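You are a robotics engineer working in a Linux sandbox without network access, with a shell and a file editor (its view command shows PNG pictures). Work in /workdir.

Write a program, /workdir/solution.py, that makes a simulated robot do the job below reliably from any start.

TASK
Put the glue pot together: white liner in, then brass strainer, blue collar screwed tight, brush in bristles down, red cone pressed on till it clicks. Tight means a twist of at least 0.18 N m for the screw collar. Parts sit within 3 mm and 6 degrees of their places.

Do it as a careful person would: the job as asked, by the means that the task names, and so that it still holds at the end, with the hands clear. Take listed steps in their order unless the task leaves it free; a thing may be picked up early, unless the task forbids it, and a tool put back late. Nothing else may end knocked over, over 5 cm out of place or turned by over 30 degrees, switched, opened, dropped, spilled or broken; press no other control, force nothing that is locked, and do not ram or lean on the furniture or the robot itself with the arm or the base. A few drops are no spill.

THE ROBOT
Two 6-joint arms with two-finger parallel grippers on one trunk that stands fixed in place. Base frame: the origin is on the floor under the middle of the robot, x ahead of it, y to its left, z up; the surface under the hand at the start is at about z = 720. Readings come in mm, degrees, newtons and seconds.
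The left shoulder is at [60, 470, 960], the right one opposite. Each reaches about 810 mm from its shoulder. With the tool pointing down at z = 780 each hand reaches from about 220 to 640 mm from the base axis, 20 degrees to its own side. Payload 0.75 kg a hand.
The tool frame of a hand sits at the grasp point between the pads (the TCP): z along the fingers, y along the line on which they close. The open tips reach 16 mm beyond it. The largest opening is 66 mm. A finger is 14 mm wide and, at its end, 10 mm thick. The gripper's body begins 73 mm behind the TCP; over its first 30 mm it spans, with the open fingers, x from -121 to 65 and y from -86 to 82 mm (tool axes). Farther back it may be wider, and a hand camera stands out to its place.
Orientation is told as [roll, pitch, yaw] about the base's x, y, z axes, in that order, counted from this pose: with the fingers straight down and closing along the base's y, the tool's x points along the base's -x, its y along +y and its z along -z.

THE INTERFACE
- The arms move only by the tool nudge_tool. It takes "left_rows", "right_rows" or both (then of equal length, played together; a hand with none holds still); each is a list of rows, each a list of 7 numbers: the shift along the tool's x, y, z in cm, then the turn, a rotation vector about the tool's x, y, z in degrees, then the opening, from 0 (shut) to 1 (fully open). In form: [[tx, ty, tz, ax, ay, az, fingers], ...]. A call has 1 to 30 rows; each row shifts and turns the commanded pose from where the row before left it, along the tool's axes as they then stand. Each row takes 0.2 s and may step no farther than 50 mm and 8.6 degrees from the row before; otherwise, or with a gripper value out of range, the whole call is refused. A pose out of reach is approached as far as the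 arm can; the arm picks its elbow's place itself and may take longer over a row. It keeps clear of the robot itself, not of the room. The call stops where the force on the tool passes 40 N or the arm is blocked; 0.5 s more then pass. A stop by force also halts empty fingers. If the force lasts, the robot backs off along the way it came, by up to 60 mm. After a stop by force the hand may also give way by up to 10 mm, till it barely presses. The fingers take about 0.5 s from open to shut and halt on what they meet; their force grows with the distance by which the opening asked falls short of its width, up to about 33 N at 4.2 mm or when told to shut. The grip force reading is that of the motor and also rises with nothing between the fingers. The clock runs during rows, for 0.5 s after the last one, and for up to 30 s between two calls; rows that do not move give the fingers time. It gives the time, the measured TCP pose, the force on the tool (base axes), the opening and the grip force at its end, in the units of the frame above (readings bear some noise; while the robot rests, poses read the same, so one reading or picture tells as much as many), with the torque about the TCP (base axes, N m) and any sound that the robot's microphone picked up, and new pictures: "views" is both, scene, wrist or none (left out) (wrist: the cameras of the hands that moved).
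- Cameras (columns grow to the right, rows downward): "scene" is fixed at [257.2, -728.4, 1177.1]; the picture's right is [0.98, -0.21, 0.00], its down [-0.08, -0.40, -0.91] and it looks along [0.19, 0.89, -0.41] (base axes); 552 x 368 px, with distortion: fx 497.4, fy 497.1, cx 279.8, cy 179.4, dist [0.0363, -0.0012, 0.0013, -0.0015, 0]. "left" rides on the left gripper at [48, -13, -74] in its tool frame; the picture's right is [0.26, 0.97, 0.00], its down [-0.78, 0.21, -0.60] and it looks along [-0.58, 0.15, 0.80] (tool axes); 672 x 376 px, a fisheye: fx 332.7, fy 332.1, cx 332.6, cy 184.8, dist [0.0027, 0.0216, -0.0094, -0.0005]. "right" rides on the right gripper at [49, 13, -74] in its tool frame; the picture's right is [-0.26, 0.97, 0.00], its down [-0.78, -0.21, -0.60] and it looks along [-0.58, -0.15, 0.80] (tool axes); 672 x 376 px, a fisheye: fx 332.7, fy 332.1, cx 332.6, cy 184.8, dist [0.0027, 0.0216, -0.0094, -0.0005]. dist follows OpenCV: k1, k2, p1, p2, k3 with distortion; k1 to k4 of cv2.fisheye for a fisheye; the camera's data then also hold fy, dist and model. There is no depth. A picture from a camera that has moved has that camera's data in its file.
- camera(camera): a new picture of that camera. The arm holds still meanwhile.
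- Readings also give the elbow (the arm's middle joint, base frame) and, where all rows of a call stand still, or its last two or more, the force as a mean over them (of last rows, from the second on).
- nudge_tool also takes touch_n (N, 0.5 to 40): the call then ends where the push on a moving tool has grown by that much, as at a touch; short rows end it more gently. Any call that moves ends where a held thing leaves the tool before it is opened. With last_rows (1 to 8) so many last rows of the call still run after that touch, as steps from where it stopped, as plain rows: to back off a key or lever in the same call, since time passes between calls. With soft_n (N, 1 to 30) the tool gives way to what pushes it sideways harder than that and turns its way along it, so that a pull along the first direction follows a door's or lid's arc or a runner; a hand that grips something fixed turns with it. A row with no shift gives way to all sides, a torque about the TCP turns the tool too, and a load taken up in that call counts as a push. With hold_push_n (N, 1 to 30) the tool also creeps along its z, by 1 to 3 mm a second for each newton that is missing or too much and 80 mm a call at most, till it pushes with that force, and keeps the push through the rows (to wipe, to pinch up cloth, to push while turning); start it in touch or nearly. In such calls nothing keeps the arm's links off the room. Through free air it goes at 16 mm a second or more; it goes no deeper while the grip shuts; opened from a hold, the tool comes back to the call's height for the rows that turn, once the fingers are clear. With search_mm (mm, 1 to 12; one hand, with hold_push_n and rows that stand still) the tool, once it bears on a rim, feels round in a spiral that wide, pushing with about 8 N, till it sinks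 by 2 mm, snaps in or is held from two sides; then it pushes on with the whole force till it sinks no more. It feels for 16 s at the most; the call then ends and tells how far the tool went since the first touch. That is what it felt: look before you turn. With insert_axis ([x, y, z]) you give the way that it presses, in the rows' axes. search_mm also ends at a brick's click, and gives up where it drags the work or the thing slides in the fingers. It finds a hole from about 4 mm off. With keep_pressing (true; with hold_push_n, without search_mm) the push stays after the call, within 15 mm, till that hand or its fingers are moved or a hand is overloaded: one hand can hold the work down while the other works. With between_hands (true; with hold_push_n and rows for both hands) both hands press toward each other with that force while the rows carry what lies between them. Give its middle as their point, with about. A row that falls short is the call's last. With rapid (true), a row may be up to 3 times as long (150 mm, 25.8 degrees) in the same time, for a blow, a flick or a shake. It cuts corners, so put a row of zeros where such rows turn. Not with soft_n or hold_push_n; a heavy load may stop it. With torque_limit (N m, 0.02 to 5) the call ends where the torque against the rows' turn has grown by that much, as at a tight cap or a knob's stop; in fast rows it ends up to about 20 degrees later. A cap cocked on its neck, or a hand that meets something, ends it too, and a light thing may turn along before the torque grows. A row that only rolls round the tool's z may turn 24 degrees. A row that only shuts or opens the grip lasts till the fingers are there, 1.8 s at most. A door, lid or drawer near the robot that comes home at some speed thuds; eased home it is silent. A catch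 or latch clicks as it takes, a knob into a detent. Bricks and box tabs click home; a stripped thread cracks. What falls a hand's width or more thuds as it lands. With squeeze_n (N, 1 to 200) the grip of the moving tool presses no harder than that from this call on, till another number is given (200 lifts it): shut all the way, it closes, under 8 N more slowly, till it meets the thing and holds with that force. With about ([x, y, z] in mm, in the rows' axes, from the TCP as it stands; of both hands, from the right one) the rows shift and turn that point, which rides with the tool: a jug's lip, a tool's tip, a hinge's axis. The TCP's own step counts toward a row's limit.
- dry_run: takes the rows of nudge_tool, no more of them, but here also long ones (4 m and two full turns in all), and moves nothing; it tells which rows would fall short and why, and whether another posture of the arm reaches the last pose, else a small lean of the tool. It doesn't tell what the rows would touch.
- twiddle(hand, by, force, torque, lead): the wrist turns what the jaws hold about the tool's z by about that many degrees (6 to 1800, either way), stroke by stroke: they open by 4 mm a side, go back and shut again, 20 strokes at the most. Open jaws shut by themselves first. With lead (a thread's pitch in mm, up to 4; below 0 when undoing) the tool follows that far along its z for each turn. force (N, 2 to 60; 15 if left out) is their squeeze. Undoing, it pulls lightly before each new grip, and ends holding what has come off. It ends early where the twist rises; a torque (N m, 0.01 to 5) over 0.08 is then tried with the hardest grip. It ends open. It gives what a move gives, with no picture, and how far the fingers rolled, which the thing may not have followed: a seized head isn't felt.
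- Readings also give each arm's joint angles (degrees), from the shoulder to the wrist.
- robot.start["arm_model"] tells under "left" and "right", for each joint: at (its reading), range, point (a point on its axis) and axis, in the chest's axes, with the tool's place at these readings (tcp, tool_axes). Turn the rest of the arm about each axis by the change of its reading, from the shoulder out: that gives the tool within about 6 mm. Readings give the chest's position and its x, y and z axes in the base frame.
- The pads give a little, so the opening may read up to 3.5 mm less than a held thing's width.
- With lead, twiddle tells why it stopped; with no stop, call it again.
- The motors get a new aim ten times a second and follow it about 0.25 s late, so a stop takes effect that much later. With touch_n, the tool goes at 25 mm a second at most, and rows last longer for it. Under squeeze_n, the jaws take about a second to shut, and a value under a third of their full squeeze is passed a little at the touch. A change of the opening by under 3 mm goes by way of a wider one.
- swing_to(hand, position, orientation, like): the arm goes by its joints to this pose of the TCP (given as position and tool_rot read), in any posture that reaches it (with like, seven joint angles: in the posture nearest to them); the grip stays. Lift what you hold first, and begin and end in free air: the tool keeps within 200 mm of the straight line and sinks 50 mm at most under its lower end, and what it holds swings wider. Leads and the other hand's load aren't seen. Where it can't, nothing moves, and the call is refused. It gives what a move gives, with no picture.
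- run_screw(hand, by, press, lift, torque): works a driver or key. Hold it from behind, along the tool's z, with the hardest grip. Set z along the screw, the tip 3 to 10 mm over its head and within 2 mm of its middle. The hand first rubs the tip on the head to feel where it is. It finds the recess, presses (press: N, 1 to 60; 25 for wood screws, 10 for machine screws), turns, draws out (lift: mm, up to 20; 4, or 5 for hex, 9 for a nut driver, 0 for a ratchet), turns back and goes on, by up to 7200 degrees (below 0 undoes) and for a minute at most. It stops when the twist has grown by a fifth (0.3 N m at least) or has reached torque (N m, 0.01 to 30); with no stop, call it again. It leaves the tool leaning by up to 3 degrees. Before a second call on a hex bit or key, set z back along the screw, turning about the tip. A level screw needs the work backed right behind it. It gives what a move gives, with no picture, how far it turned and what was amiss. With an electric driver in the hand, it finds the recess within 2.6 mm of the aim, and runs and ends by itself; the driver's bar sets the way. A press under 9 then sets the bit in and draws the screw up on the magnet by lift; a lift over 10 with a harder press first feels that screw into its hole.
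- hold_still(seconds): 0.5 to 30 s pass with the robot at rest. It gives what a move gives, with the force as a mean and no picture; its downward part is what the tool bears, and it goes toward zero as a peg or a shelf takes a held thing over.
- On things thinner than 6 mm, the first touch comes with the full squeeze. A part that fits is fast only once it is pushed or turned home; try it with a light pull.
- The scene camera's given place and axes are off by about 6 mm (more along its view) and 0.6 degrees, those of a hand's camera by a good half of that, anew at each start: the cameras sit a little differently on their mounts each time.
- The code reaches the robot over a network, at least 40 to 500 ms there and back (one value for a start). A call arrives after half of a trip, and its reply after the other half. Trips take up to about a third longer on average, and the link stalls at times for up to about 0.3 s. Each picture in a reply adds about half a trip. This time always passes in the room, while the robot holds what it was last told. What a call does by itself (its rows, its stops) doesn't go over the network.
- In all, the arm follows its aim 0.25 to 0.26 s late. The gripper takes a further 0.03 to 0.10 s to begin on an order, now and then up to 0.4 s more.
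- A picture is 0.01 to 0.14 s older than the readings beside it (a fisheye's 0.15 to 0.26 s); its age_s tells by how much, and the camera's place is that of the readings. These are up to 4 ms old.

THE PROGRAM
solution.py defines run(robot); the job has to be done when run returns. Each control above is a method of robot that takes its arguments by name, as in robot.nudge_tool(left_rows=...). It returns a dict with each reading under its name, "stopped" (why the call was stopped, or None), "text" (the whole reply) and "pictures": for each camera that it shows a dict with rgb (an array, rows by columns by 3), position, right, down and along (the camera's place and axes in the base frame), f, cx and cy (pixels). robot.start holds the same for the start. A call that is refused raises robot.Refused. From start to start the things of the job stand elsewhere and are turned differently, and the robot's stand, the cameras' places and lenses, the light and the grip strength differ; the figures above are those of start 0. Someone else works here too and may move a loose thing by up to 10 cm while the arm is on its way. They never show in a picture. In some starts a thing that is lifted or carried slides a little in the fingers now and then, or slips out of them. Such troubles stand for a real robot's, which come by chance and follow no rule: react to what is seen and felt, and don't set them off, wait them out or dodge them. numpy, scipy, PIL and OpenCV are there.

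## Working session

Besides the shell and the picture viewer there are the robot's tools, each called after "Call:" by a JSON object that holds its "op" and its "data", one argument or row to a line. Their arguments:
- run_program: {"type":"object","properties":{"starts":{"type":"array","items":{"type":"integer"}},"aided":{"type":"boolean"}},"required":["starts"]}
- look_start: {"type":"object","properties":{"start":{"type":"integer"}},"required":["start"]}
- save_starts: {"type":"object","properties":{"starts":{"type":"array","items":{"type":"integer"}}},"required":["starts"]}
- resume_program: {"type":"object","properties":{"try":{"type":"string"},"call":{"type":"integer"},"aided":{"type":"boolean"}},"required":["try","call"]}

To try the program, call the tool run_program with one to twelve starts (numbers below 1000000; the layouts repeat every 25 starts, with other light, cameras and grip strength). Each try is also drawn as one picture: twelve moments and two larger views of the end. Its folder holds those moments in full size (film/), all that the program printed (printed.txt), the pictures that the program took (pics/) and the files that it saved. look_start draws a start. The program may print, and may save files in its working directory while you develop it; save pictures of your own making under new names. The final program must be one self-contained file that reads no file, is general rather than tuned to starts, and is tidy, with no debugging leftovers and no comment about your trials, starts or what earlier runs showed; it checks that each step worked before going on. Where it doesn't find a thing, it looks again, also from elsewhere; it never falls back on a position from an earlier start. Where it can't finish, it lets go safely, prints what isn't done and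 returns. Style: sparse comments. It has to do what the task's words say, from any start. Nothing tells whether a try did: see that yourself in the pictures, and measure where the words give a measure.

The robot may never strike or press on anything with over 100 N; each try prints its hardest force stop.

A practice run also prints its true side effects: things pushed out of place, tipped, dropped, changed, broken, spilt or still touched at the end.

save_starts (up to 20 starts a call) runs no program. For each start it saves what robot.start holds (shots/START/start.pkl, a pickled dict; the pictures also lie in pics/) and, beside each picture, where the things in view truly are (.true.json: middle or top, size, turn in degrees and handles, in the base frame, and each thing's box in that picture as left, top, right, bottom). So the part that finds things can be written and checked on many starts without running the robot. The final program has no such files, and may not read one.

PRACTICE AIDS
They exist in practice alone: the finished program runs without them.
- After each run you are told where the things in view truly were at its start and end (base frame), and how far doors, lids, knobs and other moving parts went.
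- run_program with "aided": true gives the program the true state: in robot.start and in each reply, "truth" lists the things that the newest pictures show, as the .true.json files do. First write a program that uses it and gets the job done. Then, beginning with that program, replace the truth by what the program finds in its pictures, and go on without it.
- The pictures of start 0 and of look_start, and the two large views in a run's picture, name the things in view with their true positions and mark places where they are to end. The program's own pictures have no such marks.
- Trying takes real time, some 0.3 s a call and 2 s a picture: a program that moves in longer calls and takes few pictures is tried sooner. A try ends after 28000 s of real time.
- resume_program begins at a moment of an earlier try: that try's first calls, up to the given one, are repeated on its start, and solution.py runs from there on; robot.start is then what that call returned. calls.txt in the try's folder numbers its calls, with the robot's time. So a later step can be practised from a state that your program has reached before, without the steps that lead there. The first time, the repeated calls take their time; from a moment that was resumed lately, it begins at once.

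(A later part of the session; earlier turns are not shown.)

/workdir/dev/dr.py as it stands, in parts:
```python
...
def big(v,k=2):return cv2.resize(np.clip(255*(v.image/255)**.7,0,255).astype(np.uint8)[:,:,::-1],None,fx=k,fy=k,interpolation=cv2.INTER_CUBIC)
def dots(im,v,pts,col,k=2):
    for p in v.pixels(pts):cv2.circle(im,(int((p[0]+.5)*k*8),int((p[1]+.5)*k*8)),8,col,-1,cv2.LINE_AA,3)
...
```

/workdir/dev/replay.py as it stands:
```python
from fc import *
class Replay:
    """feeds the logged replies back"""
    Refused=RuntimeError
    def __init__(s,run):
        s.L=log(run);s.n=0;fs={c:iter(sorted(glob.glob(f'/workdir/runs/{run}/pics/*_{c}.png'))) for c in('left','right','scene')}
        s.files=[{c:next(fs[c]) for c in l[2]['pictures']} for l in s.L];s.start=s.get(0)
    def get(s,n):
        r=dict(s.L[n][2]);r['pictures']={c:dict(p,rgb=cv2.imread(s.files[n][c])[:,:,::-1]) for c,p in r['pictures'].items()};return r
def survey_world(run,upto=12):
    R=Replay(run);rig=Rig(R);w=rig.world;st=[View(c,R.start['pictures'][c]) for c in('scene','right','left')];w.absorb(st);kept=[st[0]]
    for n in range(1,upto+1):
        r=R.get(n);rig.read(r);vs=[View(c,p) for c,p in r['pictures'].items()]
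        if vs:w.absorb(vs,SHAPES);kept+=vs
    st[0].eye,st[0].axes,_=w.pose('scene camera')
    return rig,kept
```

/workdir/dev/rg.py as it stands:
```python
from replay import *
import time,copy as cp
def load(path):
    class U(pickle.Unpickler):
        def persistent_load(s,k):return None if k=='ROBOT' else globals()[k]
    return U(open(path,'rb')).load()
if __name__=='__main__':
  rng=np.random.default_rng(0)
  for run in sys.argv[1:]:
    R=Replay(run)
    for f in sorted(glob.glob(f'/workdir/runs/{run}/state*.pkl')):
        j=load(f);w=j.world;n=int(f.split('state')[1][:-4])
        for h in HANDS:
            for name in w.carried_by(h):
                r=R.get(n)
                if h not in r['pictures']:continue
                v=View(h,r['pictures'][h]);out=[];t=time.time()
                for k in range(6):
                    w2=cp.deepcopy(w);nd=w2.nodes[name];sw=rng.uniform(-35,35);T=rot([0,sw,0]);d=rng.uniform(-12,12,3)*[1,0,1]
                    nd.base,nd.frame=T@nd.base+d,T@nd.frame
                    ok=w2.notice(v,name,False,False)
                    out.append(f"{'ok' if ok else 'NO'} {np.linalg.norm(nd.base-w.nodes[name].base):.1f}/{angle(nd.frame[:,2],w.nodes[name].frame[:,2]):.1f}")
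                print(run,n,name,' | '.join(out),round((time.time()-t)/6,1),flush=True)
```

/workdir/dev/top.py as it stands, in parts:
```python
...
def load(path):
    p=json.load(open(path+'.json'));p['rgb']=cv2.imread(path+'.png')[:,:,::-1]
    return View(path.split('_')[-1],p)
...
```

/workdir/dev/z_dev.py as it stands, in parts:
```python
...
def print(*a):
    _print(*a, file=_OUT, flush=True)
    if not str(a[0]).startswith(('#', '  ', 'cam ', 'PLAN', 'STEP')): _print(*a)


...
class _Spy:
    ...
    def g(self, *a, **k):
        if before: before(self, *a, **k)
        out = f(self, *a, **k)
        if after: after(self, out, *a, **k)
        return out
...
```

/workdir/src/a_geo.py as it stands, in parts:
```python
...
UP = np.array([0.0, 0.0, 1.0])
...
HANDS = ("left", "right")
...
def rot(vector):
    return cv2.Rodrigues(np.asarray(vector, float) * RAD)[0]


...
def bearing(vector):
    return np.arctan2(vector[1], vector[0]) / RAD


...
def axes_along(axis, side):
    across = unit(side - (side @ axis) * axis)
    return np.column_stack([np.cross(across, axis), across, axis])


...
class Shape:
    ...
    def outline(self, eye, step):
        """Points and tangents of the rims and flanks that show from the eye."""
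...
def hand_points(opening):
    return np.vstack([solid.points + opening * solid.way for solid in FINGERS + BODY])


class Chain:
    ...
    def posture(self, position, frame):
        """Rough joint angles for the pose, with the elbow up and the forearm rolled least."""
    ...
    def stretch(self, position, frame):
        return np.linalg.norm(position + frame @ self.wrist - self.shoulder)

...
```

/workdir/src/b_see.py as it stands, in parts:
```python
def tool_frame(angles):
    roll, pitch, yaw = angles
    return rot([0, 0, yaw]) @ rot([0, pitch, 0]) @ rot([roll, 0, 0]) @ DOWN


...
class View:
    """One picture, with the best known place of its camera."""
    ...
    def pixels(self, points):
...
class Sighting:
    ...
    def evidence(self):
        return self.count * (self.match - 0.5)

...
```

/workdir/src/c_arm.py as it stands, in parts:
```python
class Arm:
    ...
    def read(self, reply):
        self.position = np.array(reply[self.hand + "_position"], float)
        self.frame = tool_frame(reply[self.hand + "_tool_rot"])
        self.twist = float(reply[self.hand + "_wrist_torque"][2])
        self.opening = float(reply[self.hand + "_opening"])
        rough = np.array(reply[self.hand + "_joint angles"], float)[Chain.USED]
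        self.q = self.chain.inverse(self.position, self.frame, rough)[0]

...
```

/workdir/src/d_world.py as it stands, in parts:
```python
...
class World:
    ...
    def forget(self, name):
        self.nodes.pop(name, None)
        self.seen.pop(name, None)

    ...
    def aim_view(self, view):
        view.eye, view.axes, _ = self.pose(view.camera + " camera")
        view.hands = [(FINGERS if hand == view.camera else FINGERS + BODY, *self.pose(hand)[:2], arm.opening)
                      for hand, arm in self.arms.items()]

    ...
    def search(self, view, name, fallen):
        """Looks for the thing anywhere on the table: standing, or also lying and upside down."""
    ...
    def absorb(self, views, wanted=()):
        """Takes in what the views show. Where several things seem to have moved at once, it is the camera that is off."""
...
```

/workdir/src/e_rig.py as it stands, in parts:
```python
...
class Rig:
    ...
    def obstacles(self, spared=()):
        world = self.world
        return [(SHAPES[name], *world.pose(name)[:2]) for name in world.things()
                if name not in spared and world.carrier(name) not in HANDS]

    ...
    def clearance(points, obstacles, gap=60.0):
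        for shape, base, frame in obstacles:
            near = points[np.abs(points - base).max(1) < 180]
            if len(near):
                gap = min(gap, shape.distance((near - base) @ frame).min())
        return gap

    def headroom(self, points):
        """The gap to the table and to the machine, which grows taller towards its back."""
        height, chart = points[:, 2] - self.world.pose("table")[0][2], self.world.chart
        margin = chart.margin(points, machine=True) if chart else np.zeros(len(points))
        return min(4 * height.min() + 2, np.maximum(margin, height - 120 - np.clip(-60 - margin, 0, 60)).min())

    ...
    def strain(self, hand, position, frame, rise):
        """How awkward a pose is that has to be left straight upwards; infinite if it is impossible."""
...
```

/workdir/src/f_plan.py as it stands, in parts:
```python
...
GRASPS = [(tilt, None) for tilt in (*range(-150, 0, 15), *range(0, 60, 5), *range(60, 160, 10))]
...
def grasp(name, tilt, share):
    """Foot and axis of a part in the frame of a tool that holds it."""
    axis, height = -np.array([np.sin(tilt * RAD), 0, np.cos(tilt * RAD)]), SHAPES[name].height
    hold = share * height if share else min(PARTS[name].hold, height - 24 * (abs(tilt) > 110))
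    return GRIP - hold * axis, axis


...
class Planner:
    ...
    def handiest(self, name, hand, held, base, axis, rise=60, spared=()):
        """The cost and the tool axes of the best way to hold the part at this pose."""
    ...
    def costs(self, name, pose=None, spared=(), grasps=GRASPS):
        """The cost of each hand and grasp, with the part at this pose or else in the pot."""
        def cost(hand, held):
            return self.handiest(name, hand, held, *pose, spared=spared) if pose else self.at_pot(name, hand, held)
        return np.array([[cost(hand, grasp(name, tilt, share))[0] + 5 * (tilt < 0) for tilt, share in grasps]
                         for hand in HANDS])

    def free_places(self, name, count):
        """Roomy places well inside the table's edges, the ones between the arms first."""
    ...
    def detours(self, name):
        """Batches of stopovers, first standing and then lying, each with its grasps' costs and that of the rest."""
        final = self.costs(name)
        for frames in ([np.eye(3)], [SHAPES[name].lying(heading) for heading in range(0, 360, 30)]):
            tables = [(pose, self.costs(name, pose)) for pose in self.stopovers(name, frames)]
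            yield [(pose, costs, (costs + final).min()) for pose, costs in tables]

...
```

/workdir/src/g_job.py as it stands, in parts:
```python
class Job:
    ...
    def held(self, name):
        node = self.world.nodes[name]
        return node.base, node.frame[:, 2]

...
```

```bash
cd /workdir; grep -v "^    see\|^        \|miss\|STATE" runs/026_start5/debug.txt | sed -n '20,200p' | cut -c1-260
```

```text
#23 t79.3 nudge l n21  p[430.5 131.5 923.1] F[-9.2  8.2 -3.1] Tz0.02 op48.3/32.8 
DROP liner at [433.2 130.6 854.2]
#24 t81.2 nudge l n2  p[430.7 131.4 922.9] F[ 2.7 -3.7  1.3] Tz0.04 op54.2/0.0 ['heard: thud']
#25 t82.5 nudge l n2  p[430.7 131.4 922.8] F[ 2.3 -3.3  0.9] Tz0.06 op0.0/26.1 
With the liner: dropped on purpose.
#26 t88.5 nudge l n25  p[430.4 131.8 922.6] F[ 1.6 -1.1  0. ] Tz0.02 op65.9/0.0 
STEP find liner
PLAN liner left grasp (0, None) cost 12 heading -40
STEP pick liner left
#28 t104.6 nudge l n6  p[432.7 130.4 837.1] F[ 1.6 -1.   3.2] Tz-0.02 op65.9/0.2 
#30 t114.4 nudge l n9  p[429.2 131.1 815.2] F[1.9 0.2 2.3] Tz-0.01 op65.9/0.2 
#31 t117.0 nudge l n10  p[432.  131.5 815.5] F[ 0.6 -0.3  3. ] Tz0.02 op65.9/0.1 
#33 t126.0 nudge l n6  p[431.4 131.8 791.6] F[ 1.5 -1.7  3.5] Tz0.01 op65.9/0.1 
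With the liner: the liner has moved.
PLAN liner left grasp (130, 0.2) cost 62 heading 180
STEP pick liner left
#35 t140.8 nudge l n30  p[456.7 134.3 851.8] F[ 4.7 -6.7 -2.6] Tz0.2 op65.9/0.1 
#36 t143.2 nudge l n9  p[447.6 116.3 835.4] F[-0.1 -0.7  2.1] Tz0.2 op65.9/0.1 
With the liner: the liner has moved.
PLAN liner left grasp (0, None) cost 12 heading -40
STEP pick liner left
#38 t157.9 nudge l n30  p[437.3 139.7 866.4] F[-7.   7.5 -0.8] Tz-0.07 op65.9/0.2 
#39 t160.1 nudge l n8  p[431.5 129.8 836.4] F[ 1.1 -1.5  3.8] Tz-0.03 op65.9/0.1 
#41 t170.5 nudge l n9  p[430.6 131.1 816.1] F[-0.1 -1.5  2.1] Tz-0.02 op65.9/0.1 
#43 t179.3 nudge l n6  p[431.3 131.6 790.1] F[ 1.5 -2.3  2.7] Tz-0.01 op65.9/0.2 
#45 t189.8 nudge l n2  p[430.7 132.8 787.5] F[ 0.1 -0.4  4.7] Tz0.04 op49.5/33.1 
#46 t191.6 nudge l n6  p[431.8 131.6 813.8] F[ 0.1  1.1 -5.1] Tz-0.01 op49.5/33.3 
STEP insert liner left
#48 t200.9 nudge l n27  p[510.2 116.  897.8] F[12.3 -9.9  1.1] Tz-0.01 op49.5/32.8 
#50 t206.4 nudge l n9  p[509.9 117.2 868.6] F[-1.6  1.2  1.6] Tz-0.01 op49.5/32.9 
#51 t209.2 nudge l n10  p[510.9 117.3 869.7] F[ 4.3 -2.3  2.5] Tz-0.01 op49.5/32.9 
    seating liner [64.1  0.5  0.1]
#53 t218.3 nudge l n27 hold_p=5 p[510.9 116.3 813.7] F[-1.7  0.5  5.3] Tz0.0 op49.5/32.7 
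    seating liner [9.3 0.9 0.5]
    seating liner [9.  1.  0.7]
#55 t221.5 nudge l n2  p[510.4 116.4 813.6] F[-2.3  2.7  1.6] Tz0.02 op65.6/0.1 
#56 t223.5 nudge l n7  p[509.9 116.6 845.5] F[ 0.1 -0.5 -4. ] Tz0.04 op65.6/0.0 
    seating liner [0.4 0.4 0.8]
PLAN strainer left grasp (40, None) cost 66 heading -60
STEP pick strainer left
#58 t233.5 nudge l n24  p[ 333.1 -124.3  835. ] F[ 0.4 -1.1  2.9] Tz0.1 op65.6/0.0 
#60 t238.6 nudge l n16  p[ 355.4 -166.4  812.4] F[ 2.  -2.4  3. ] Tz0.05 op65.6/0.1 
#62 t241.6 nudge l n6  p[ 354.8 -167.6  789.3] F[-6.2 13.9  3.8] Tz0.02 op65.6/0.2 
#64 t244.7 nudge l n2  p[ 354.6 -169.1  789.6] F[-1.8  5.1  1.7] Tz0.01 op47.7/32.9 
#65 t246.5 nudge l n6  p[ 352.8 -165.9  808.5] F[ 1.1 -1.9 -5.7] Tz-0.02 op47.5/32.6 
STEP insert strainer left
#67 t250.2 nudge l n8  p[ 355.3 -167.3  941.1] F[-1.6  0.8 -4.7] Tz-0.03 op47.5/32.8 
DROP strainer at [ 358.6 -170.4  872.2]
#68 t251.4 nudge l n2  p[ 355.6 -166.9  942.8] F[ 1.9 -3.9 -2.8] Tz-0.05 op53.4/0.1 ['heard: thud']
#69 t252.6 nudge l n2  p[ 354.  -167.8  945.5] F[  6.5 -15.5   0.3] Tz0.09 op0.0/23.4 
With the strainer: dropped on purpose.
#70 t258.6 nudge l n25  p[ 354.3 -168.4  950.5] F[ 1.7 -4.2 -2.4] Tz0.0 op65.6/0.0 
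STEP find strainer
#72 t274.4 nudge l n30  p[389.5 391.1 988.8] F[ 8.2 -1.2  0.3] Tz0.04 op65.6/0.0 
#73 t276.6 nudge l n8  p[349.6 420.5 979.7] F[ 8.  -0.8  0.8] Tz0.05 op65.6/0.0 
#74 t280.7 nudge r n17  p[ 297.4 -295.7  949.8] F[-4.5 -4.5 -1.8] Tz0.01 op66.4/0.0 
#76 t293.9 nudge r n12  p[ 311.1 -154.6  949.4] F[-4.7 -7.4 -2.7] Tz0.02 op66.4/0.1 
PLAN strainer right grasp (-130, 0.4) cost 49 heading -3
STEP pick strainer right
#78 t310.4 nudge r n30  p[ 337.2 -293.3  815.3] F[2.  0.9 2.8] Tz0.11 op66.4/0.0 
#79 t311.1 nudge r n1  p[ 337.1 -293.5  815.2] F[2.  0.5 2.9] Tz0.1 op66.4/0.0 
With the strainer: the strainer has moved.
PLAN strainer right grasp (140, None) cost 139 heading 180
STEP pick strainer right
#82 t355.1 nudge r n30  p[ 333.1 -286.   834.3] F[ 0.1 -0.2 -6.5] Tz-0.04 op66.4/0.0 
#83 t356.6 nudge r n9  p[ 334.2 -284.4  838.8] F[ 1.7 -4.5  1.1] Tz0.61 op66.4/0.0 ["right hand out of reach, approached as far as the arm can: row 5 (row 5: the arm would meet the robot's body; short by 0.0 mm and 5.0 degrees)"]
With the strainer: out of reach.
PLAN strainer right grasp (140, None) cost 139 heading 180
STEP pick strainer right
#84 t387.4 nudge r n5  p[ 334.2 -280.7  840.6] F[ 0.2  0.  -1.5] Tz0.02 op66.4/0.2 ["right hand out of reach, approached as far as the arm can: row 1 (row 1: the arm would meet the robot's body; short by 4.0 mm and 1.0 degrees)"]
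With the strainer: out of reach.
PLAN strainer right grasp (140, None) cost 139 heading 180
STEP pick strainer right
#85 t418.2 nudge r n5  p[ 334.1 -280.2  841.1] F[ 0.8 -0.7 -0.5] Tz0.02 op66.4/0.0 ["right hand out of reach, approached as far as the arm can: row 1 (row 1: the arm would meet the robot's body; short by 4.0 mm and 0.0 degrees)"]
With the strainer: out of reach.
PLAN strainer right grasp (140, None) cost 139 heading 180
STEP pick strainer right
#86 t449.0 nudge r n5  p[ 334.1 -280.1  841.4] F[ 0.5 -0.6 -0.1] Tz-0.02 op66.4/0.1 ["right hand out of reach, approached as far as the arm can: row 1 (row 1: the arm would meet the robot's body; short by 4.0 mm and 0.0 degrees)"]
With the strainer: out of reach.
PLAN strainer right grasp (140, None) cost 139 heading 180
STEP pick strainer right
#87 t479.8 nudge r n5  p[ 334.1 -280.1  841.6] F[-0.3 -0.5 -0.2] Tz-0.02 op66.4/0.0 ["right hand out of reach, approached as far as the arm can: row 1 (row 1: the arm would meet the robot's body; short by 4.0 mm and 0.0 degrees)"]
With the strainer: out of reach.
PLAN strainer right grasp (140, None) cost 139 heading 180
STEP pick strainer right
#88 t510.6 nudge r n5  p[ 334.1 -280.   841.6] F[ 0.4  0.  -0.1] Tz-0.02 op66.4/0.0 ["right hand out of reach, approached as far as the arm can: row 1 (row 1: the arm would meet the robot's body; short by 4.0 mm and 0.0 degrees)"]
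With the strainer: out of reach.
PLAN strainer right grasp (140, None) cost 139 heading 180
STEP pick strainer right
#89 t541.4 nudge r n5  p[ 334.2 -280.   841.7] F[-0.3  0.1 -0.9] Tz0.02 op66.4/0.0 ["right hand out of reach, approached as far as the arm can: row 1 (row 1: the arm would meet the robot's body; short by 4.0 mm and 0.0 degrees)"]
With the strainer: out of reach.
Giving up: the strainer does not get into its place.
#90 t548.2 nudge r n30  p[ 383.8 -254.3  953.6] F[ 1.6  1.5 -5. ] Tz-0.16 op66.4/0.0 
#91 t552.1 nudge r n17  p[ 354.4 -371.6  987.7] F[ 1.8  1.7 -4.2] Tz-0.11 op66.4/0.1 
Not done: strainer, collar, brush, cone.
real 949 cpu 448 calls 91
```

```bash
cd /workdir; sed -n '45,110p' runs/026_start22/debug.txt | cut -c1-330; grep -B3 -A3 "out of reach" runs/026_start7/debug.txt | cut -c1-330 | head -40
```

```text
DROP liner at [343.1 202.6 846.6]
#24 t72.1 nudge l n2  p[344.3 203.2 915.8] F[ 1.  -1.2 -3. ] Tz-0.02 op54.8/0.1 
#25 t73.6 nudge l n2  p[344.3 203.3 916.4] F[ 2.1 -1.4 -3.8] Tz0.01 op0.1/23.0 
With the liner: dropped on purpose.
#26 t79.6 nudge l n25  p[345.2 202.7 917.9] F[ 2.3 -2.2 -2.6] Tz0.0 op65.8/0.1 
STEP find liner
    see #27 l:lin(176,0.75,3.8) l:pot(219,0.86,1.5) l:lin(175,0.75,1.9) l:str(159,0.85,1.2) l:con(74,0.98,25.5) l:hol(141,0.84,1.0) STRAY26.9 l:con(74,0.98,1.1) r:pot(204,0.72,1.8) r:lin(33,0.89,4.7) r:str(60,0.57,2.1) r:col(138,0.85,1.0) r:bru(74,0.88,2.2) r:con(30,0.97,3.5) r:hol(78,0.79,1.5) s:pot(230,0.83,1.5) s:lin(95,0.86,
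        pot*[385.9  60.7 720.2][0.1 0.1] T[-3.   1.3  0.3]t0y-87 | lin*[369.1 196.7 742.6][ 32.6 -47. ] T[-1.1  0.2 -1.8]t88y-137
PLAN liner left grasp (90, 0.2) cost 18 heading -55
STEP pick liner left
#28 t96.4 nudge l n8  p[363.3 182.4 816.9] F[ 1.3 -0.5  3.3] Tz0.07 op65.8/0.0 
    see #29 l:pot(243,0.76,1.7) l:lin(285,0.65,2.4) l:str(241,0.90,1.2) l:con(106,0.96,1.3) l:hol(187,0.84,1.4)
        pot*[385.8  60.7 720.6][0.1 0.1] T[-2.9  1.3 -0.1]t0y-87 | lin*[368.9 197.  742.9][ 32.4 -47.1] T[-0.7 -0.1 -2.3]t88y-137
#30 t107.2 nudge l n9  p[374.4 181.8 798.6] F[ 1.5 -1.2  3.1] Tz0.06 op65.8/0.0 
    miss [1.2 0.4 0.1]
    see #31 l:pot(219,0.74,0.8) l:lin(327,0.66,1.1) l:str(265,0.91,1.0) l:con(118,0.94,1.3) l:hol(201,0.82,1.3)
        pot*[385.9  60.6 720.7][0.1 0.1] T[-2.9  1.3 -0.2]t0y-87 | lin*[368.8 197.1 743. ][ 32.4 -47.1] T[-0.7 -0.1 -2.4]t88y-137
    miss [1.1 0.6 0.1]
#32 t118.3 nudge l n10  p[374.9 182.9 753.1] F[ 1.4 -1.5  3.2] Tz0.07 op65.8/0.1 
    see #33 l:pot(105,0.72,2.2) l:lin(410,0.62,4.2) l:str(126,0.86,3.0) l:con(68,0.83,1.3) l:hol(74,0.88,0.6)
        pot*[385.4  60.8 720.9][0.1 0.1] T[-2.5  1.2 -0.4]t0y-87 | lin?[368.3 197.3 743.1][ 32.4 -47.1] T[-0.2 -0.4 -2.5]t88y-137
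    see #34 STRAY3.9 s:lin(94,0.88,3.9) l:pot(101,0.71,1.5) l:lin(412,0.60,3.9) l:str(127,0.85,2.1) l:con(71,0.83,1.7) l:hol(73,0.91,1.2) r:pot(204,0.71,1.3) r:lin(31,0.79,2.1) r:col(137,0.84,1.2) r:bru(74,0.86,2.3) r:con(30,0.94,3.0) r:hol(78,0.77,1.5) s:pot(231,0.82,1.5) s:lin(94,0.88,2.5) s:str(85,0.81,1.4) s:col(135,0.95,1.4
        pot*[385.4  61.3 720.9][0.1 0.1] T[-2.5  0.6 -0.4]t0y-87 | lin*[369.1 197.7 741.8][ 32.3 -47.2] T[-0.9 -0.7 -1.3]t88y-137
    miss [2.8 0.3 0.5]
    miss [2.8 0.3 0.5]
#35 t144.8 nudge l n2  p[374.3 185.3 749.9] F[ 0.  -0.6  0.5] Tz0.0 op43.1/28.6 
#36 t146.6 nudge l n6  p[374.2 186.  776.6] F[ 3.2 -2.5 -5.4] Tz-0.06 op43.1/29.3 
    see #37 l:lin(385,0.70,2.3) l:pot(45,0.88,1.5) l:str(218,0.87,1.4) l:con(31,0.88,1.8) l:hol(94,0.80,1.9)
        pot*[385.5  61.2 720.8][0.1 0.1] T[-2.6  0.7 -0.3]t0y-87 | lin*[368.8 196.9 771.1][ 32.7 -47. ] in[12.5 -1.   2.8][-57.2  -0.1   2.3] T[-1.  -0.  -0.6]t88y-139
  STATE 37
With the liner: there is no place for the liner on its way.
#38 t179.1 nudge l n5  p[377.3 182.6 805.6] F[ 1.8 -1.3 -3.8] Tz0.07 op43.1/28.8 
With the liner: there is no place for the liner on its way.
With the liner: there is no place for the liner on its way.
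With the liner: there is no place for the liner on its way.
With the liner: there is no place for the liner on its way.
With the liner: there is no place for the liner on its way.
With the liner: there is no place for the liner on its way.
With the liner: there is no place for the liner on its way.
Giving up: the liner does not get into its place.
The left hand is not clear: there is no place for the liner on its way.
Not done: liner, strainer, collar, brush, cone.
real 498 cpu 312 calls 38
  STATE 246
STEP insert brush left
#247 t1093.0 nudge l n30  p[ 312.6  -88.2 1020.6] F[  7.5 -12.1   1. ] Tz-0.08 op14.7/20.2 
#248 t1097.7 nudge l n30  p[ 390.1   27.6 1042.9] F[ 5.4 -7.3 -1.5] Tz-0.21 op14.7/20.1 ['left hand out of reach, approached as far as the arm can: row 19 (row 19: joint 6 at its end (1 is at the shoulder); short by 10.0 mm and 4.0 degrees)']
With the brush: out of reach.
STEP insert brush left
#249 t1099.3 nudge l n16  p[ 390.5   39.5 1055.1] F[ 6.1 -7.3 -2.4] Tz-0.2 op14.7/20.0 ['left hand out of reach, approached as far as the arm can: row 3 (row 3: joint 6 at its end (1 is at the shoulder); short by 9.0 mm and 3.0 degrees)']
With the brush: out of reach.
STEP insert brush left
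#250 t1100.9 nudge l n17  p[ 390.5   49.5 1064.9] F[ 5.9 -8.2 -1.7] Tz-0.19 op14.7/20.1 ["left hand out of reach, approached as far as the arm can: row 3 (row 3: the arm can't take that pose from this posture; short by 13.0 mm and 3.0 degrees)"]
With the brush: out of reach.
STEP insert brush left
#251 t1105.0 nudge l n16  p[408.2 207.9 978.6] F[ 1.2 -0.7  4.2] Tz-0.14 op14.7/19.8 
    see #252 l:bru(188,0.87,1.9) r:bru(62,0.86,1.4) r:pot(94,0.88,2.6) r:col(85,0.91,1.2) r:con(46,1.00,1.5) r:hol(72,0.82,1.4)
```

```bash
cd /workdir; grep -A1 "see #\(27\|29\|32\|34\|37\|71\|75\|77\|80\|81\) " runs/026_start5/debug.txt | cut -c1-300; cd dev; cat > sk2.py <<'EOF'
# sk2.py RUN CALL NAME CAM: lists and draws the hypotheses of a seek
from dr import *
run,call,name,cam=sys.argv[1],int(sys.argv[2]),sys.argv[3],sys.argv[4]
st=max(int(f.split('state')[1][:-4]) for f in glob.glob(f'/workdir/runs/{run}/state*.pkl') if int(f.split('state')[1][:-4])<call)
R=Replay(run);j=load(f'/workdir/runs/{run}/state{st}.pkl');w=j.world;w.upset=set()
for n in range(st+1,call+1):
    r=R.get(n);j.rig.read(r);vs=[View(c,p) for c,p in r['pictures'].items()]
    if vs and n<call:
        w.forget(name);w.upset.add(name);w.absorb(vs)
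w.forget(name);v=[v for v in vs if v.camera==cam][0];w.aim_view(v)
F=sorted(w.search(v,name,True),key=lambda s:-s.evidence());ims=[]
T=[t for t in r['truth'] if name in t['name']];print([(t['centre'],t['tilt']) for t in T])
for s in F[:8]:print(s.count,round(s.match,2),round(s.colour,2),round(s.evidence()),s.base+s.frame[:,2]*s.shape.height/2,s.frame[:,2])
c=v.pixels(F[0].base+F[0].frame[:,2]*F[0].shape.height/2)*2
for s in F[:3]:
    im=big(v);dots(im,v,s.outline()[0],(0,0,255));ims.append(cv2.getRectSubPix(im,(400,400),tuple(map(float,c))))
ims.append(cv2.getRectSubPix(big(v),(400,400),tuple(map(float,c))))
cv2.imwrite('/tmp/o.png',np.hstack(ims))
EOF
OMP_NUM_THREADS=1 python sk2.py 026_start5 34 liner left
```

```text
    see #27 l:lin(134,0.99,1.5) l:pot(372,0.78,1.7) l:lin(136,0.99,1.3) l:col(215,0.91,1.6) l:con(28,1.00,0.8) l:hol(152,0.92,1.1) r:pot(161,0.79,0.9) r:lin(89,0.87,1.8) r:str(131,0.82,0.9) r:col(53,0.86,0.8) r:bru(77,0.84,2.0) r:hol(82,0.86,1.6) s:pot(188,0.84,1.0) s:lin(91,1.00,0.7) s:str(123,0.87
        pot*[513.2 116.3 720. ][ 0. -0.] T[-5.2  0.7  0.5]t0y162 | lin*[432.6 130.4 719.9][-0. -0.] T[-4.6  0.6 -0.1]t0y-162
--
    see #29 STRAY0.8 l:lin(267,0.92,0.8) l:pot(440,0.75,2.7) l:lin(267,0.92,0.7) l:col(165,0.77,1.7) l:con(51,1.00,1.8) l:hol(167,0.85,1.4)
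        pot*[512.9 116.2 720. ][ 0.1 -0. ] T[-5.   0.8  0.5]t0y162 | lin*[432.4 130.3 719.9][-0.1 -0. ] T[-4.3  0.7 -0.1]t0y-162
--
    see #32 STRAY0.9 l:lin(321,0.81,0.9) l:pot(439,0.73,2.0) l:lin(321,0.81,0.5) l:col(212,0.72,1.2) l:con(35,0.88,1.2) l:hol(177,0.84,1.8)
        pot*[512.8 116.2 720.2][ 0.1 -0.1] T[-4.9  0.8  0.3]t0y162 | lin*[432.2 130.3 720. ][-0.1 -0. ] T[-4.2  0.7 -0.2]t0y-162
--
    see #34 STRAY530.1 l:lin(63,0.93,2.6) l:lin(58,0.97,1.4) l:col(221,0.72,0.8) l:hol(154,0.86,2.7)
        pot?[512.6 116.2 720.4][ 0.1 -0.1] T[-4.7  0.8  0.1]t0y162 | lin*[509.8 116.7 790.7][0.1 0. ] T[-81.9  14.2  -0.5]t0y-162
--
    see #37 STRAY165.4 l:lin(197,0.97,0.8) l:pot(504,0.75,1.9) l:lin(197,0.97,0.7) l:col(40,0.93,1.3) l:hol(110,0.80,1.1)
        pot*[512.6 116.1 720.4][ 0.1 -0.1] T[-4.7  0.9  0.1]t0y162 | lin*[431.8 130.  720.3][-0. -0.] T[-3.8  1.  -0.5]t0y-162
--
    see #71 r:pot(125,0.83,0.8) r:lin(63,0.84,1.9) r:col(51,0.88,0.8) r:bru(77,0.85,2.0) r:hol(81,0.88,1.1) s:pot(147,0.84,1.3) s:lin(72,1.00,1.8) s:col(105,0.95,0.9) s:bru(79,0.97,1.4) s:con(46,0.97,2.0) s:hol(97,0.92,1.1)
        pot*[512.4 116.3 720.8][ 0.2 -0.1] T[-4.5  0.7 -0.3]t0y162 | lin*[512.9 115.7 737.7][-0.2  0.2] at[ 0.5 -0.6 16.9] T[-3.8  0.2  0.1]t0y168
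--
    see #75 r:pot(66,0.89,0.9) r:bru(94,0.76,2.0) r:hol(79,0.76,1.2) s:pot(149,0.85,1.0) s:lin(72,0.97,1.3) s:col(106,0.96,0.7) s:bru(79,0.97,1.4) s:con(46,0.98,1.7) s:hol(97,0.90,1.1)
        pot*[512.5 116.4 720.7][ 0.2 -0.1] T[-4.6  0.7 -0.2]t0y162 | lin*[513.  115.7 737.5][-0.1  0.2] at[ 0.4 -0.7 16.8] T[-3.9  0.2  0.3]t0y168
--
    see #77 r:str(95,0.79,6.8) r:pot(197,0.88,1.6) r:lin(87,0.92,1.4) r:str(94,0.79,0.7) r:col(104,0.91,1.2) r:bru(110,0.84,2.2) r:con(66,0.98,1.3) r:hol(107,0.88,0.6) s:pot(149,0.83,0.7) s:lin(72,1.00,1.3) s:col(106,0.95,0.5) s:bru(79,0.97,1.2) s:con(46,0.98,1.6) s:hol(97,0.92,1.0)
        pot*[512.7 116.5 720.7][ 0.2 -0.1] T[-4.8  0.5 -0.2]t0y162 | lin*[513.2 115.9 737.4][-0.2  0.1] at[ 0.5 -0.6 16.7] T[-4.1  0.1  0.4]t0y168 | str*[ 397.8 -298.5  773.1][-0.3  2.2] T[-13.7   8.1  16.6]t180y-21
--
    see #80 r:pot(42,0.91,2.1) r:bru(87,0.91,2.3) r:hol(75,0.88,2.3)
        pot*[512.5 116.2 720.3][ 0.2 -0.1] T[-4.6  0.9  0.2]t0y162 | lin?[513.  115.6 737. ][-0.1  0.1] at[ 0.5 -0.6 16.7] T[-4.   0.4  0.8]t0y168 | str?[ 397.5 -298.7  772.7][-0.3  2.2] T[-13.3   8.3  16.9]t180y-21
    see #81 STRAY12.6 r:str(167,0.76,7.7) l:pot(188,0.90,1.1) l:lin(83,0.95,1.0) l:bru(64,0.86,2.3) l:hol(81,0.81,1.4) r:pot(36,0.94,2.0) r:str(167,0.77,0.1) r:bru(86,0.90,1.9) r:hol(75,0.90,2.5) s:pot(150,0.85,0.9) s:lin(72,0.97,1.2) s:str(41,0.68,2.9) s:col(105,0.96,0.5) s:bru(79,0.97,1.4) s:con(4
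        pot*[512.4 116.1 720.6][ 0.2 -0.1] T[-4.5  1.  -0.1]t0y162 | lin*[512.9 115.4 737.3][-0.1  0.1] at[ 0.5 -0.7 16.7] T[-3.9  0.5  0.5]t0y168 | str*[ 385.5 -289.4  791.1][2.9 0.1] T[-3.2  0.4 -1.4]t180y-21
[([428.0, 131.0, 755.0], 0)]
413 0.68 1.0 74 [431.84 130.33 755.52] [-0. -0.  1.]
19 0.42 0.5 -2 [ 639.13 -264.21  747.21] [ 0.76 -0.64  0.08]
29 0.42 0.0 -2 [525.17 -67.39 741.31] [-0.62  0.79 -0.03]
5 0.0 0.0 -2 [499.88 -51.81 743.04] [-0.82 -0.57  0.03]
204 0.48 0.53 -5 [505.91 117.77 758.08] [ 0.1  -0.02  1.  ]
10 0.0 0.0 -5 [ 646.38 -278.66  745.51] [ 0.95 -0.29  0.1 ]
10 0.0 0.0 -5 [503.05 -68.01 740.53] [0.24 0.97 0.06]
11 0.0 0.0 -6 [ 637.47 -271.37  741.18] [-0.99  0.09  0.05]
```

View /tmp/o.png

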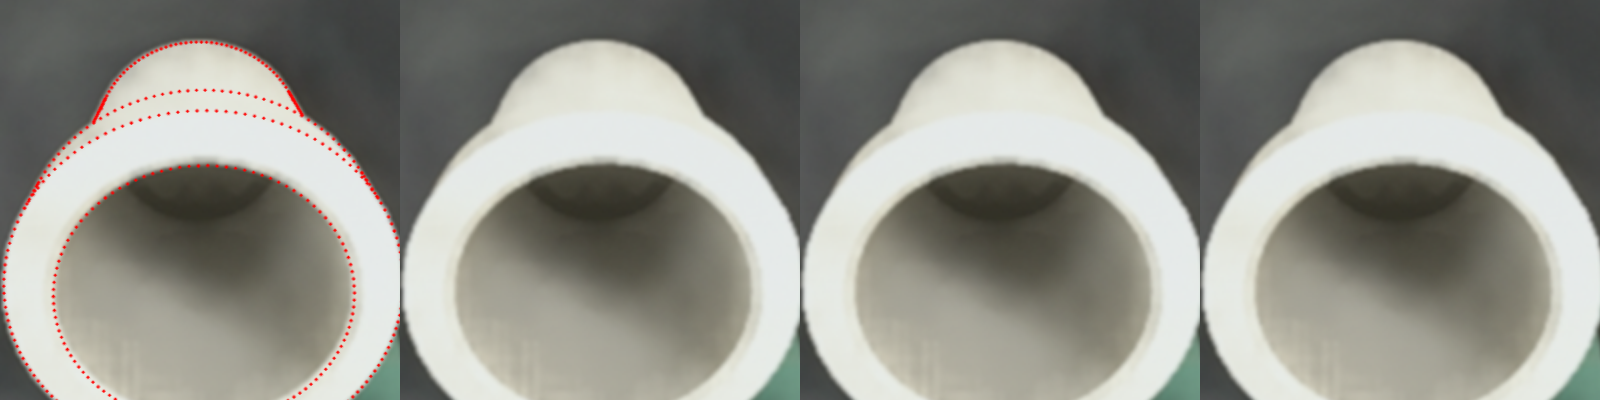

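```bash
cd /workdir/dev; cat > /tmp/q.py <<'EOF'
from rg import *
L=log('026_start5')
print({k:v for k,v in L[0][2]['arm_model']['right'].items() if k in('at','range')})
for n in (79,82,83,84,89):print(n,L[n][2]['right_joint angles'],L[n][2]['right_tool_rot'],L[n][2]['right_elbow'])
L=log('026_start7')
for n in range(245,252):print(n,L[n][2]['left_joint angles'],L[n][2]['left_tool_rot'])
j=load('/workdir/runs/026_start22/state37.pkl');P=j.planner;w=j.world
np.set_printoptions(precision=0)
print([g[0] for g in GRASPS]);print(P.costs('liner'))
print(P.free_places('liner',6))
for b in P.detours('liner'):
    print(len(b))
    for pose,c,rest in b:print(pose[0],round(bearing(pose[1])),c.min(),rest,P.handiest('liner','left',j.held('liner'),*pose)[0])
EOF
OMP_NUM_THREADS=1 python /tmp/q.py 2>&1 | head -5; PYTHONPATH=. OMP_NUM_THREADS=1 python /tmp/q.py
```

```text
Traceback (most recent call last):
  File "/tmp/q.py", line 1, in <module>
    from rg import *
ModuleNotFoundError: No module named 'rg'Traceback (most recent call last):
  File "/tmp/q.py", line 1, in <module>
    from rg import *
  File "/workdir/dev/rg.py", line 1, in <module>
    from replay import *
  File "/workdir/dev/replay.py", line 1, in <module>
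    from fc import *
  File "/workdir/dev/fc.py", line 1, in <module>
    from lib import *
  File "/workdir/dev/lib.py", line 3, in <module>
    exec(compile(src,'core','exec'))
    ~~~~^^^^^^^^^^^^^^^^^^^^^^^^^^^^
  File "core", line 14, in <module>
ModuleNotFoundError: No module named 'cv2'
```

```bash
cd /workdir/dev; cp /tmp/q.py q.py; OMP_NUM_THREADS=1 python q.py
```

```text
{'at': [52.96, 22.17, 0.0, 73.37, 0.02, 85.19, 52.88], 'range': [[-175.0, 175.0], [-104.0, 70.0], [0.0, 0.0], [2.0, 178.0], [-175.0, 175.0], [-105.0, 126.0], [-175.0, 175.0]]}
79 [52.6, 14.0, 0.0, 150.6, 61.8, -39.8, -12.4] [6.5, -48.3, -4.8] [140.5, -363.1, 1237.8]
82 [52.9, 7.2, 0.0, 147.6, 80.9, -32.9, 116.0] [23.1, 38.2, -143.4] [117.0, -392.9, 1250.5]
83 [52.9, 6.3, 0.0, 147.2, 82.7, -32.6, 129.5] [10.0, 42.7, -163.3] [119.7, -395.8, 1252.8]
84 [53.2, 6.0, 0.0, 146.9, 83.0, -32.3, 131.7] [7.0, 43.2, -166.8] [113.8, -396.3, 1252.5]
89 [53.2, 5.8, 0.0, 146.9, 83.1, -32.3, 131.8] [6.7, 43.4, -167.1] [114.7, -397.4, 1253.1]
245 [67.9, 53.3, 0.0, 65.7, -21.5, 39.6, -129.5] [2.7, 26.7, 149.2]
246 [67.9, 53.3, 0.0, 65.7, -21.5, 39.6, -129.5] [2.7, 26.7, 149.2]
247 [61.1, 24.0, 0.0, 76.4, 24.2, 36.1, -117.7] [47.4, -4.0, -166.6]
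248 [52.7, 7.3, 0.0, 107.3, 101.0, 1.5, -126.9] [43.3, -55.6, -103.2]
249 [52.1, 4.8, 0.0, 108.9, 112.3, 1.3, -136.9] [43.6, -57.2, -101.9]
250 [51.8, 2.7, 0.0, 109.9, 114.2, 0.1, -137.2] [43.2, -58.3, -99.7]
251 [49.2, -2.9, 0.0, 132.7, 74.4, -28.7, -56.7] [0.1, -62.6, -17.9]
[-150, -135, -120, -105, -90, -75, -60, -45, -30, -15, 0, 5, 10, 15, 20, 25, 30, 35, 40, 45, 50, 55, 60, 70, 80, 90, 100, 110, 120, 130, 140, 150]
[[inf inf inf inf inf inf 43. 35. 25. 16.  0.  3.  5.  8. 10. 14. 20. 24. 27. 30. 34. 34. 34. inf inf inf inf inf inf inf inf inf]
 [inf inf inf inf inf inf 51. 39. 26. 26. inf inf inf 17. 15. 13. 15. 22. 27. 33. 37. 39. 45. inf inf inf inf inf inf inf inf inf]]
[array([495., -20., 720.]), array([555.,  -5., 720.]), array([ 330., -200.,  720.]), array([480., -80., 720.]), array([435., -35., 720.]), array([360., -35., 720.])]
5
[495. -20. 720.] 0 12.941577833303377 25.75567743478374 inf
[555.  -5. 720.] 0 22.1100163799301 38.71363860073738 inf
[ 330. -200.  720.] 0 0.15191868153844484 27.850201144439357 inf
[480. -80. 720.] 0 5.156002777315348 24.347417083243332 inf
[435. -35. 720.] 0 5.036545734901474 24.189938940154153 inf
56
[460. -20. 742.] 0 20.02561379648493 inf inf
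[465. -38. 742.] 30 18.428622211095274 inf inf
[477. -50. 742.] 60 19.909249725085022 inf inf
[495. -55. 742.] 90 20.282652086972917 inf inf
[513. -50. 742.] 120 36.44891828242861 inf inf
[525. -38. 742.] 150 24.10097488333363 inf inf
[530. -20. 742.] 180 17.794145630573702 97.95795226249277 inf
[525.  -2. 742.] -150 14.560496100325738 70.45440387078509 inf
[513.  10. 742.] -120 13.821809445563428 63.07904049027431 inf
[495.  15. 742.] -90 13.612392518826889 61.08018594802542 inf
[477.  10. 742.] -60 21.09390106453639 85.45711028816157 inf
[465.  -2. 742.] -30 36.10318864881633 inf inf
[520.  -5. 742.] 0 66.45507246464156 inf inf
[525. -23. 742.] 30 31.423243897594354 inf inf
[537. -35. 742.] 60 32.3746382504858 inf inf
[555. -40. 742.] 90 61.14632667101029 inf inf
[573. -35. 742.] 120 45.030168105342455 78.9967056515442 inf
[585. -23. 742.] 150 49.844886369064035 93.33202952489276 inf
[590.  -5. 742.] 180 37.40453088724297 77.68987646127582 inf
[585.  13. 742.] -150 22.085360027309044 71.0337405135338 inf
[573.  25. 742.] -120 19.840071540250378 61.22564142596648 inf
[555.  30. 742.] -90 33.419276970868324 70.50783593501424 inf
[537.  25. 742.] -60 inf inf inf
[525.  13. 742.] -30 62.156234690273756 inf inf
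[ 295. -200.  742.] 0 3.145605943150204 55.91099020186274 inf
[ 300. -218.  742.] 30 2.0599142000060144 60.52296364210675 inf
[ 312. -230.  742.] 60 2.052024810020814 76.35137233577495 inf
[ 330. -235.  742.] 90 10.2838785131059 92.53338047378713 inf
[ 348. -230.  742.] 120 4.74621547023409 70.59934937271689 inf
[ 360. -218.  742.] 150 5.062948285086508 61.55795821656589 inf
[ 365. -200.  742.] 180 5.857707930553271 62.79213709460376 inf
[ 360. -182.  742.] -150 6.561949385056225 61.956989736501384 inf
[ 348. -170.  742.] -120 6.5684111083810555 61.959792398268775 inf
[ 330. -165.  742.] -90 5.864198109727676 62.785774343215664 inf
[ 312. -170.  742.] -60 5.069558354817912 58.99626046934633 inf
[ 300. -182.  742.] -30 4.160242746687952 57.33096464901942 inf
[445. -80. 742.] 0 9.602565770643139 inf inf
[450. -98. 742.] 30 9.726608317638355 inf inf
[ 462. -110.  742.] 60 9.294324249038874 inf inf
[ 480. -115.  742.] 90 10.619249103434395 98.90363379677135 inf
[ 498. -110.  742.] 120 10.794053345246347 80.74909365094538 inf
[510. -98. 742.] 150 11.163136676590728 70.05101832411484 inf
[515. -80. 742.] 180 10.95054489880319 82.21653632904562 inf
[510. -62. 742.] -150 8.043431889492874 74.3360165226269 inf
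[498. -50. 742.] -120 9.259273412781548 68.27659427223799 inf
[480. -45. 742.] -90 7.773680647807336 60.688442777185 inf
[462. -50. 742.] -60 8.872186203793788 72.08459165556901 inf
[450. -62. 742.] -30 7.353383515147971 117.78758088325066 inf
[400. -35. 742.] 0 10.3146435471916 inf inf
[405. -53. 742.] 30 17.72619941919908 inf inf
[417. -65. 742.] 60 37.15509607035584 inf inf
[453. -65. 742.] 120 19.42191716246036 inf inf
[470. -35. 742.] 180 35.54307320857916 inf inf
[465. -17. 742.] -150 18.125185562429124 inf inf
[453.  -5. 742.] -120 14.753079014686193 75.39380990540661 inf
[417.  -5. 742.] -60 22.28945129221586 72.34731676311607 inf
```

```bash
cd /workdir/dev; cat > q.py <<'EOF'
from rg import *
j=load('/workdir/runs/026_start22/state37.pkl');P=j.planner;w=j.world
held=j.held('liner');print(held,grasp('liner',90,.2))
b=list(P.detours('liner'))[1]
for k in (9,33,45):
  pose=b[k][0];base,axis=pose;print(pose,b[k][1][0])
  side=np.array([0,1.,0]);first=axes_along(axis,np.cross(UP,axis))@axes_along(held[1],side).T
  for roll in (0,180):
    f=rot(roll*axis)@first;pl=(hand_points(66)-held[0])@f.T+base
    print(f[2,2],j.rig.strain('left',base-f@held[0],f,60),j.rig.headroom(pl),j.rig.clearance(pl,j.rig.obstacles(['liner'])),j.rig.arms['left'].chain.posture(base-f@held[0],f),j.rig.arms['left'].chain.stretch(base-f@held[0],f))
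EOF
OMP_NUM_THREADS=1 python q.py
```

```text
(array([12.52, -1.02,  2.81]), array([-1.  , -0.  ,  0.04])) (array([17.08,  0.  ,  6.  ]), array([-1., -0., -0.]))
(array([495.  ,  15.15, 742.27]), array([-0.  , -1.  ,  0.05])) [  inf   inf   inf 74.36   inf   inf   inf   inf   inf   inf   inf   inf   inf   inf   inf   inf   inf   inf   inf   inf   inf   inf   inf   inf   inf   inf   inf 64.06   inf   inf   inf   inf]
-0.9956654700086777 inf 32.599177528955806 14.996263823474186 [ 45.81  79.11  13.31   3.7   83.82 -44.4 ] 625.636306136643
0.9999329710460652 inf -844.9057381496159 11.908156262830001 [  47.27  111.04   13.31    0.5  -124.79 -136.9 ] 765.1296523301111
(array([ 330.  , -164.85,  742.27]), array([-0.  , -1.  ,  0.05])) [inf inf inf inf inf inf inf inf inf inf inf inf inf inf inf inf inf inf inf inf inf inf inf inf inf inf inf inf inf inf inf inf]
-0.9956654700086777 inf 32.599177528955806 29.163464073050253 [ 66.68  78.99  13.31   2.08  82.86 -23.43] 684.5953391255922
0.9999329710460652 inf -844.9057381496159 28.608848698771247 [  67.51  108.59   13.31    0.25 -122.46 -157.3 ] 819.1340304641543
(array([480.  , -44.85, 742.27]), array([-0.  , -1.  ,  0.05])) [  inf   inf   inf   inf   inf   inf   inf   inf   inf   inf   inf   inf   inf   inf   inf   inf   inf   inf   inf   inf   inf   inf   inf   inf   inf   inf   inf   inf   inf   inf 88.83   inf]
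-0.9956654700086777 inf 32.599177528955806 46.53308696523089 [ 50.38  79.03  13.31   3.38  83.6  -39.81] 660.2977617485774
0.9999329710460652 inf -844.9057381496159 37.068055640013135 [  51.66  109.62   13.31    0.45 -123.4  -141.34] 795.3641263741179
```

```bash
cd /workdir/dev; cat > q.py <<'EOF'
from rg import *
L=log('026_start5');r=L[89][2];P=hand_points(66)@tool_frame(r['right_tool_rot']).T+r['right_position'];print(P[np.argsort(P[:,0])[::6][:12]])
sh=np.array([60,-470,960.]);print(np.linalg.norm(P-sh,axis=1).min())
out=[]
for f in sorted(glob.glob('/workdir/runs/02[1-6]_*/log.pkl')):
    L=pickle.load(open(f,'rb'))
    for h in HANDS:
        best=min(((hand_points(66)@tool_frame(r[h+'_tool_rot']).T+r[h+'_position'])[:,0].min(),n,r[h+'_joint angles'][3]) for n,(_,_,r) in enumerate(L))
        out.append((round(best[0]),f.split('/')[3],h,best[1],best[2],max(r[h+'_joint angles'][3] for _,_,r in L)))
for o in sorted(out)[:14]:print(o)
print(sorted(o[-1] for o in out)[-12:])
EOF
OMP_NUM_THREADS=1 python q.py; grep -l "robot's body" ../runs/*/debug.txt
```

```text
[[ 139.38 -278.14  863.06]
 [ 141.39 -291.94  864.24]
 [ 147.42 -333.35  867.8 ]
 [ 147.67 -260.55  982.8 ]
 [ 150.62 -277.51  851.33]
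 [ 156.19 -323.19  876.74]
 [ 157.44 -327.6   988.57]
 [ 159.01 -257.95  993.8 ]
 [ 162.69 -258.84  977.26]
 [ 168.67 -326.97  976.84]
 [ 170.14 -259.29  959.35]
 [ 172.58 -294.99  893.95]]
174.89656783289468
(137, '026_start7', 'left', 239, 78.5, 139.0)
(139, '026_start5', 'right', 87, 146.9, 150.8)
(147, '025_start2', 'right', 155, 124.9, 124.9)
(162, '022_start18', 'left', 87, 84.4, 140.2)
(180, '024_start23', 'right', 14, 55.1, 120.8)
(187, '025_start5', 'left', 134, 137.9, 140.6)
(203, '024_start22', 'left', 136, 55.6, 116.8)
(210, '023_start18', 'left', 71, 140.6, 140.6)
(210, '026_start5', 'left', 59, 69.1, 122.8)
(213, '024_start15', 'left', 0, 64.2, 120.0)
(215, '022_start6', 'right', 5, 66.2, 119.2)
(215, '023_start6', 'right', 5, 66.2, 118.7)
(215, '025_start2', 'left', 53, 68.6, 139.9)
(219, '024_start22', 'right', 4, 54.6, 117.1)
[122.8, 123.6, 124.9, 125.4, 126.4, 134.7, 139.0, 139.9, 140.2, 140.6, 140.6, 150.8]
../runs/025_start2/debug.txt
../runs/026_start5/debug.txt
```

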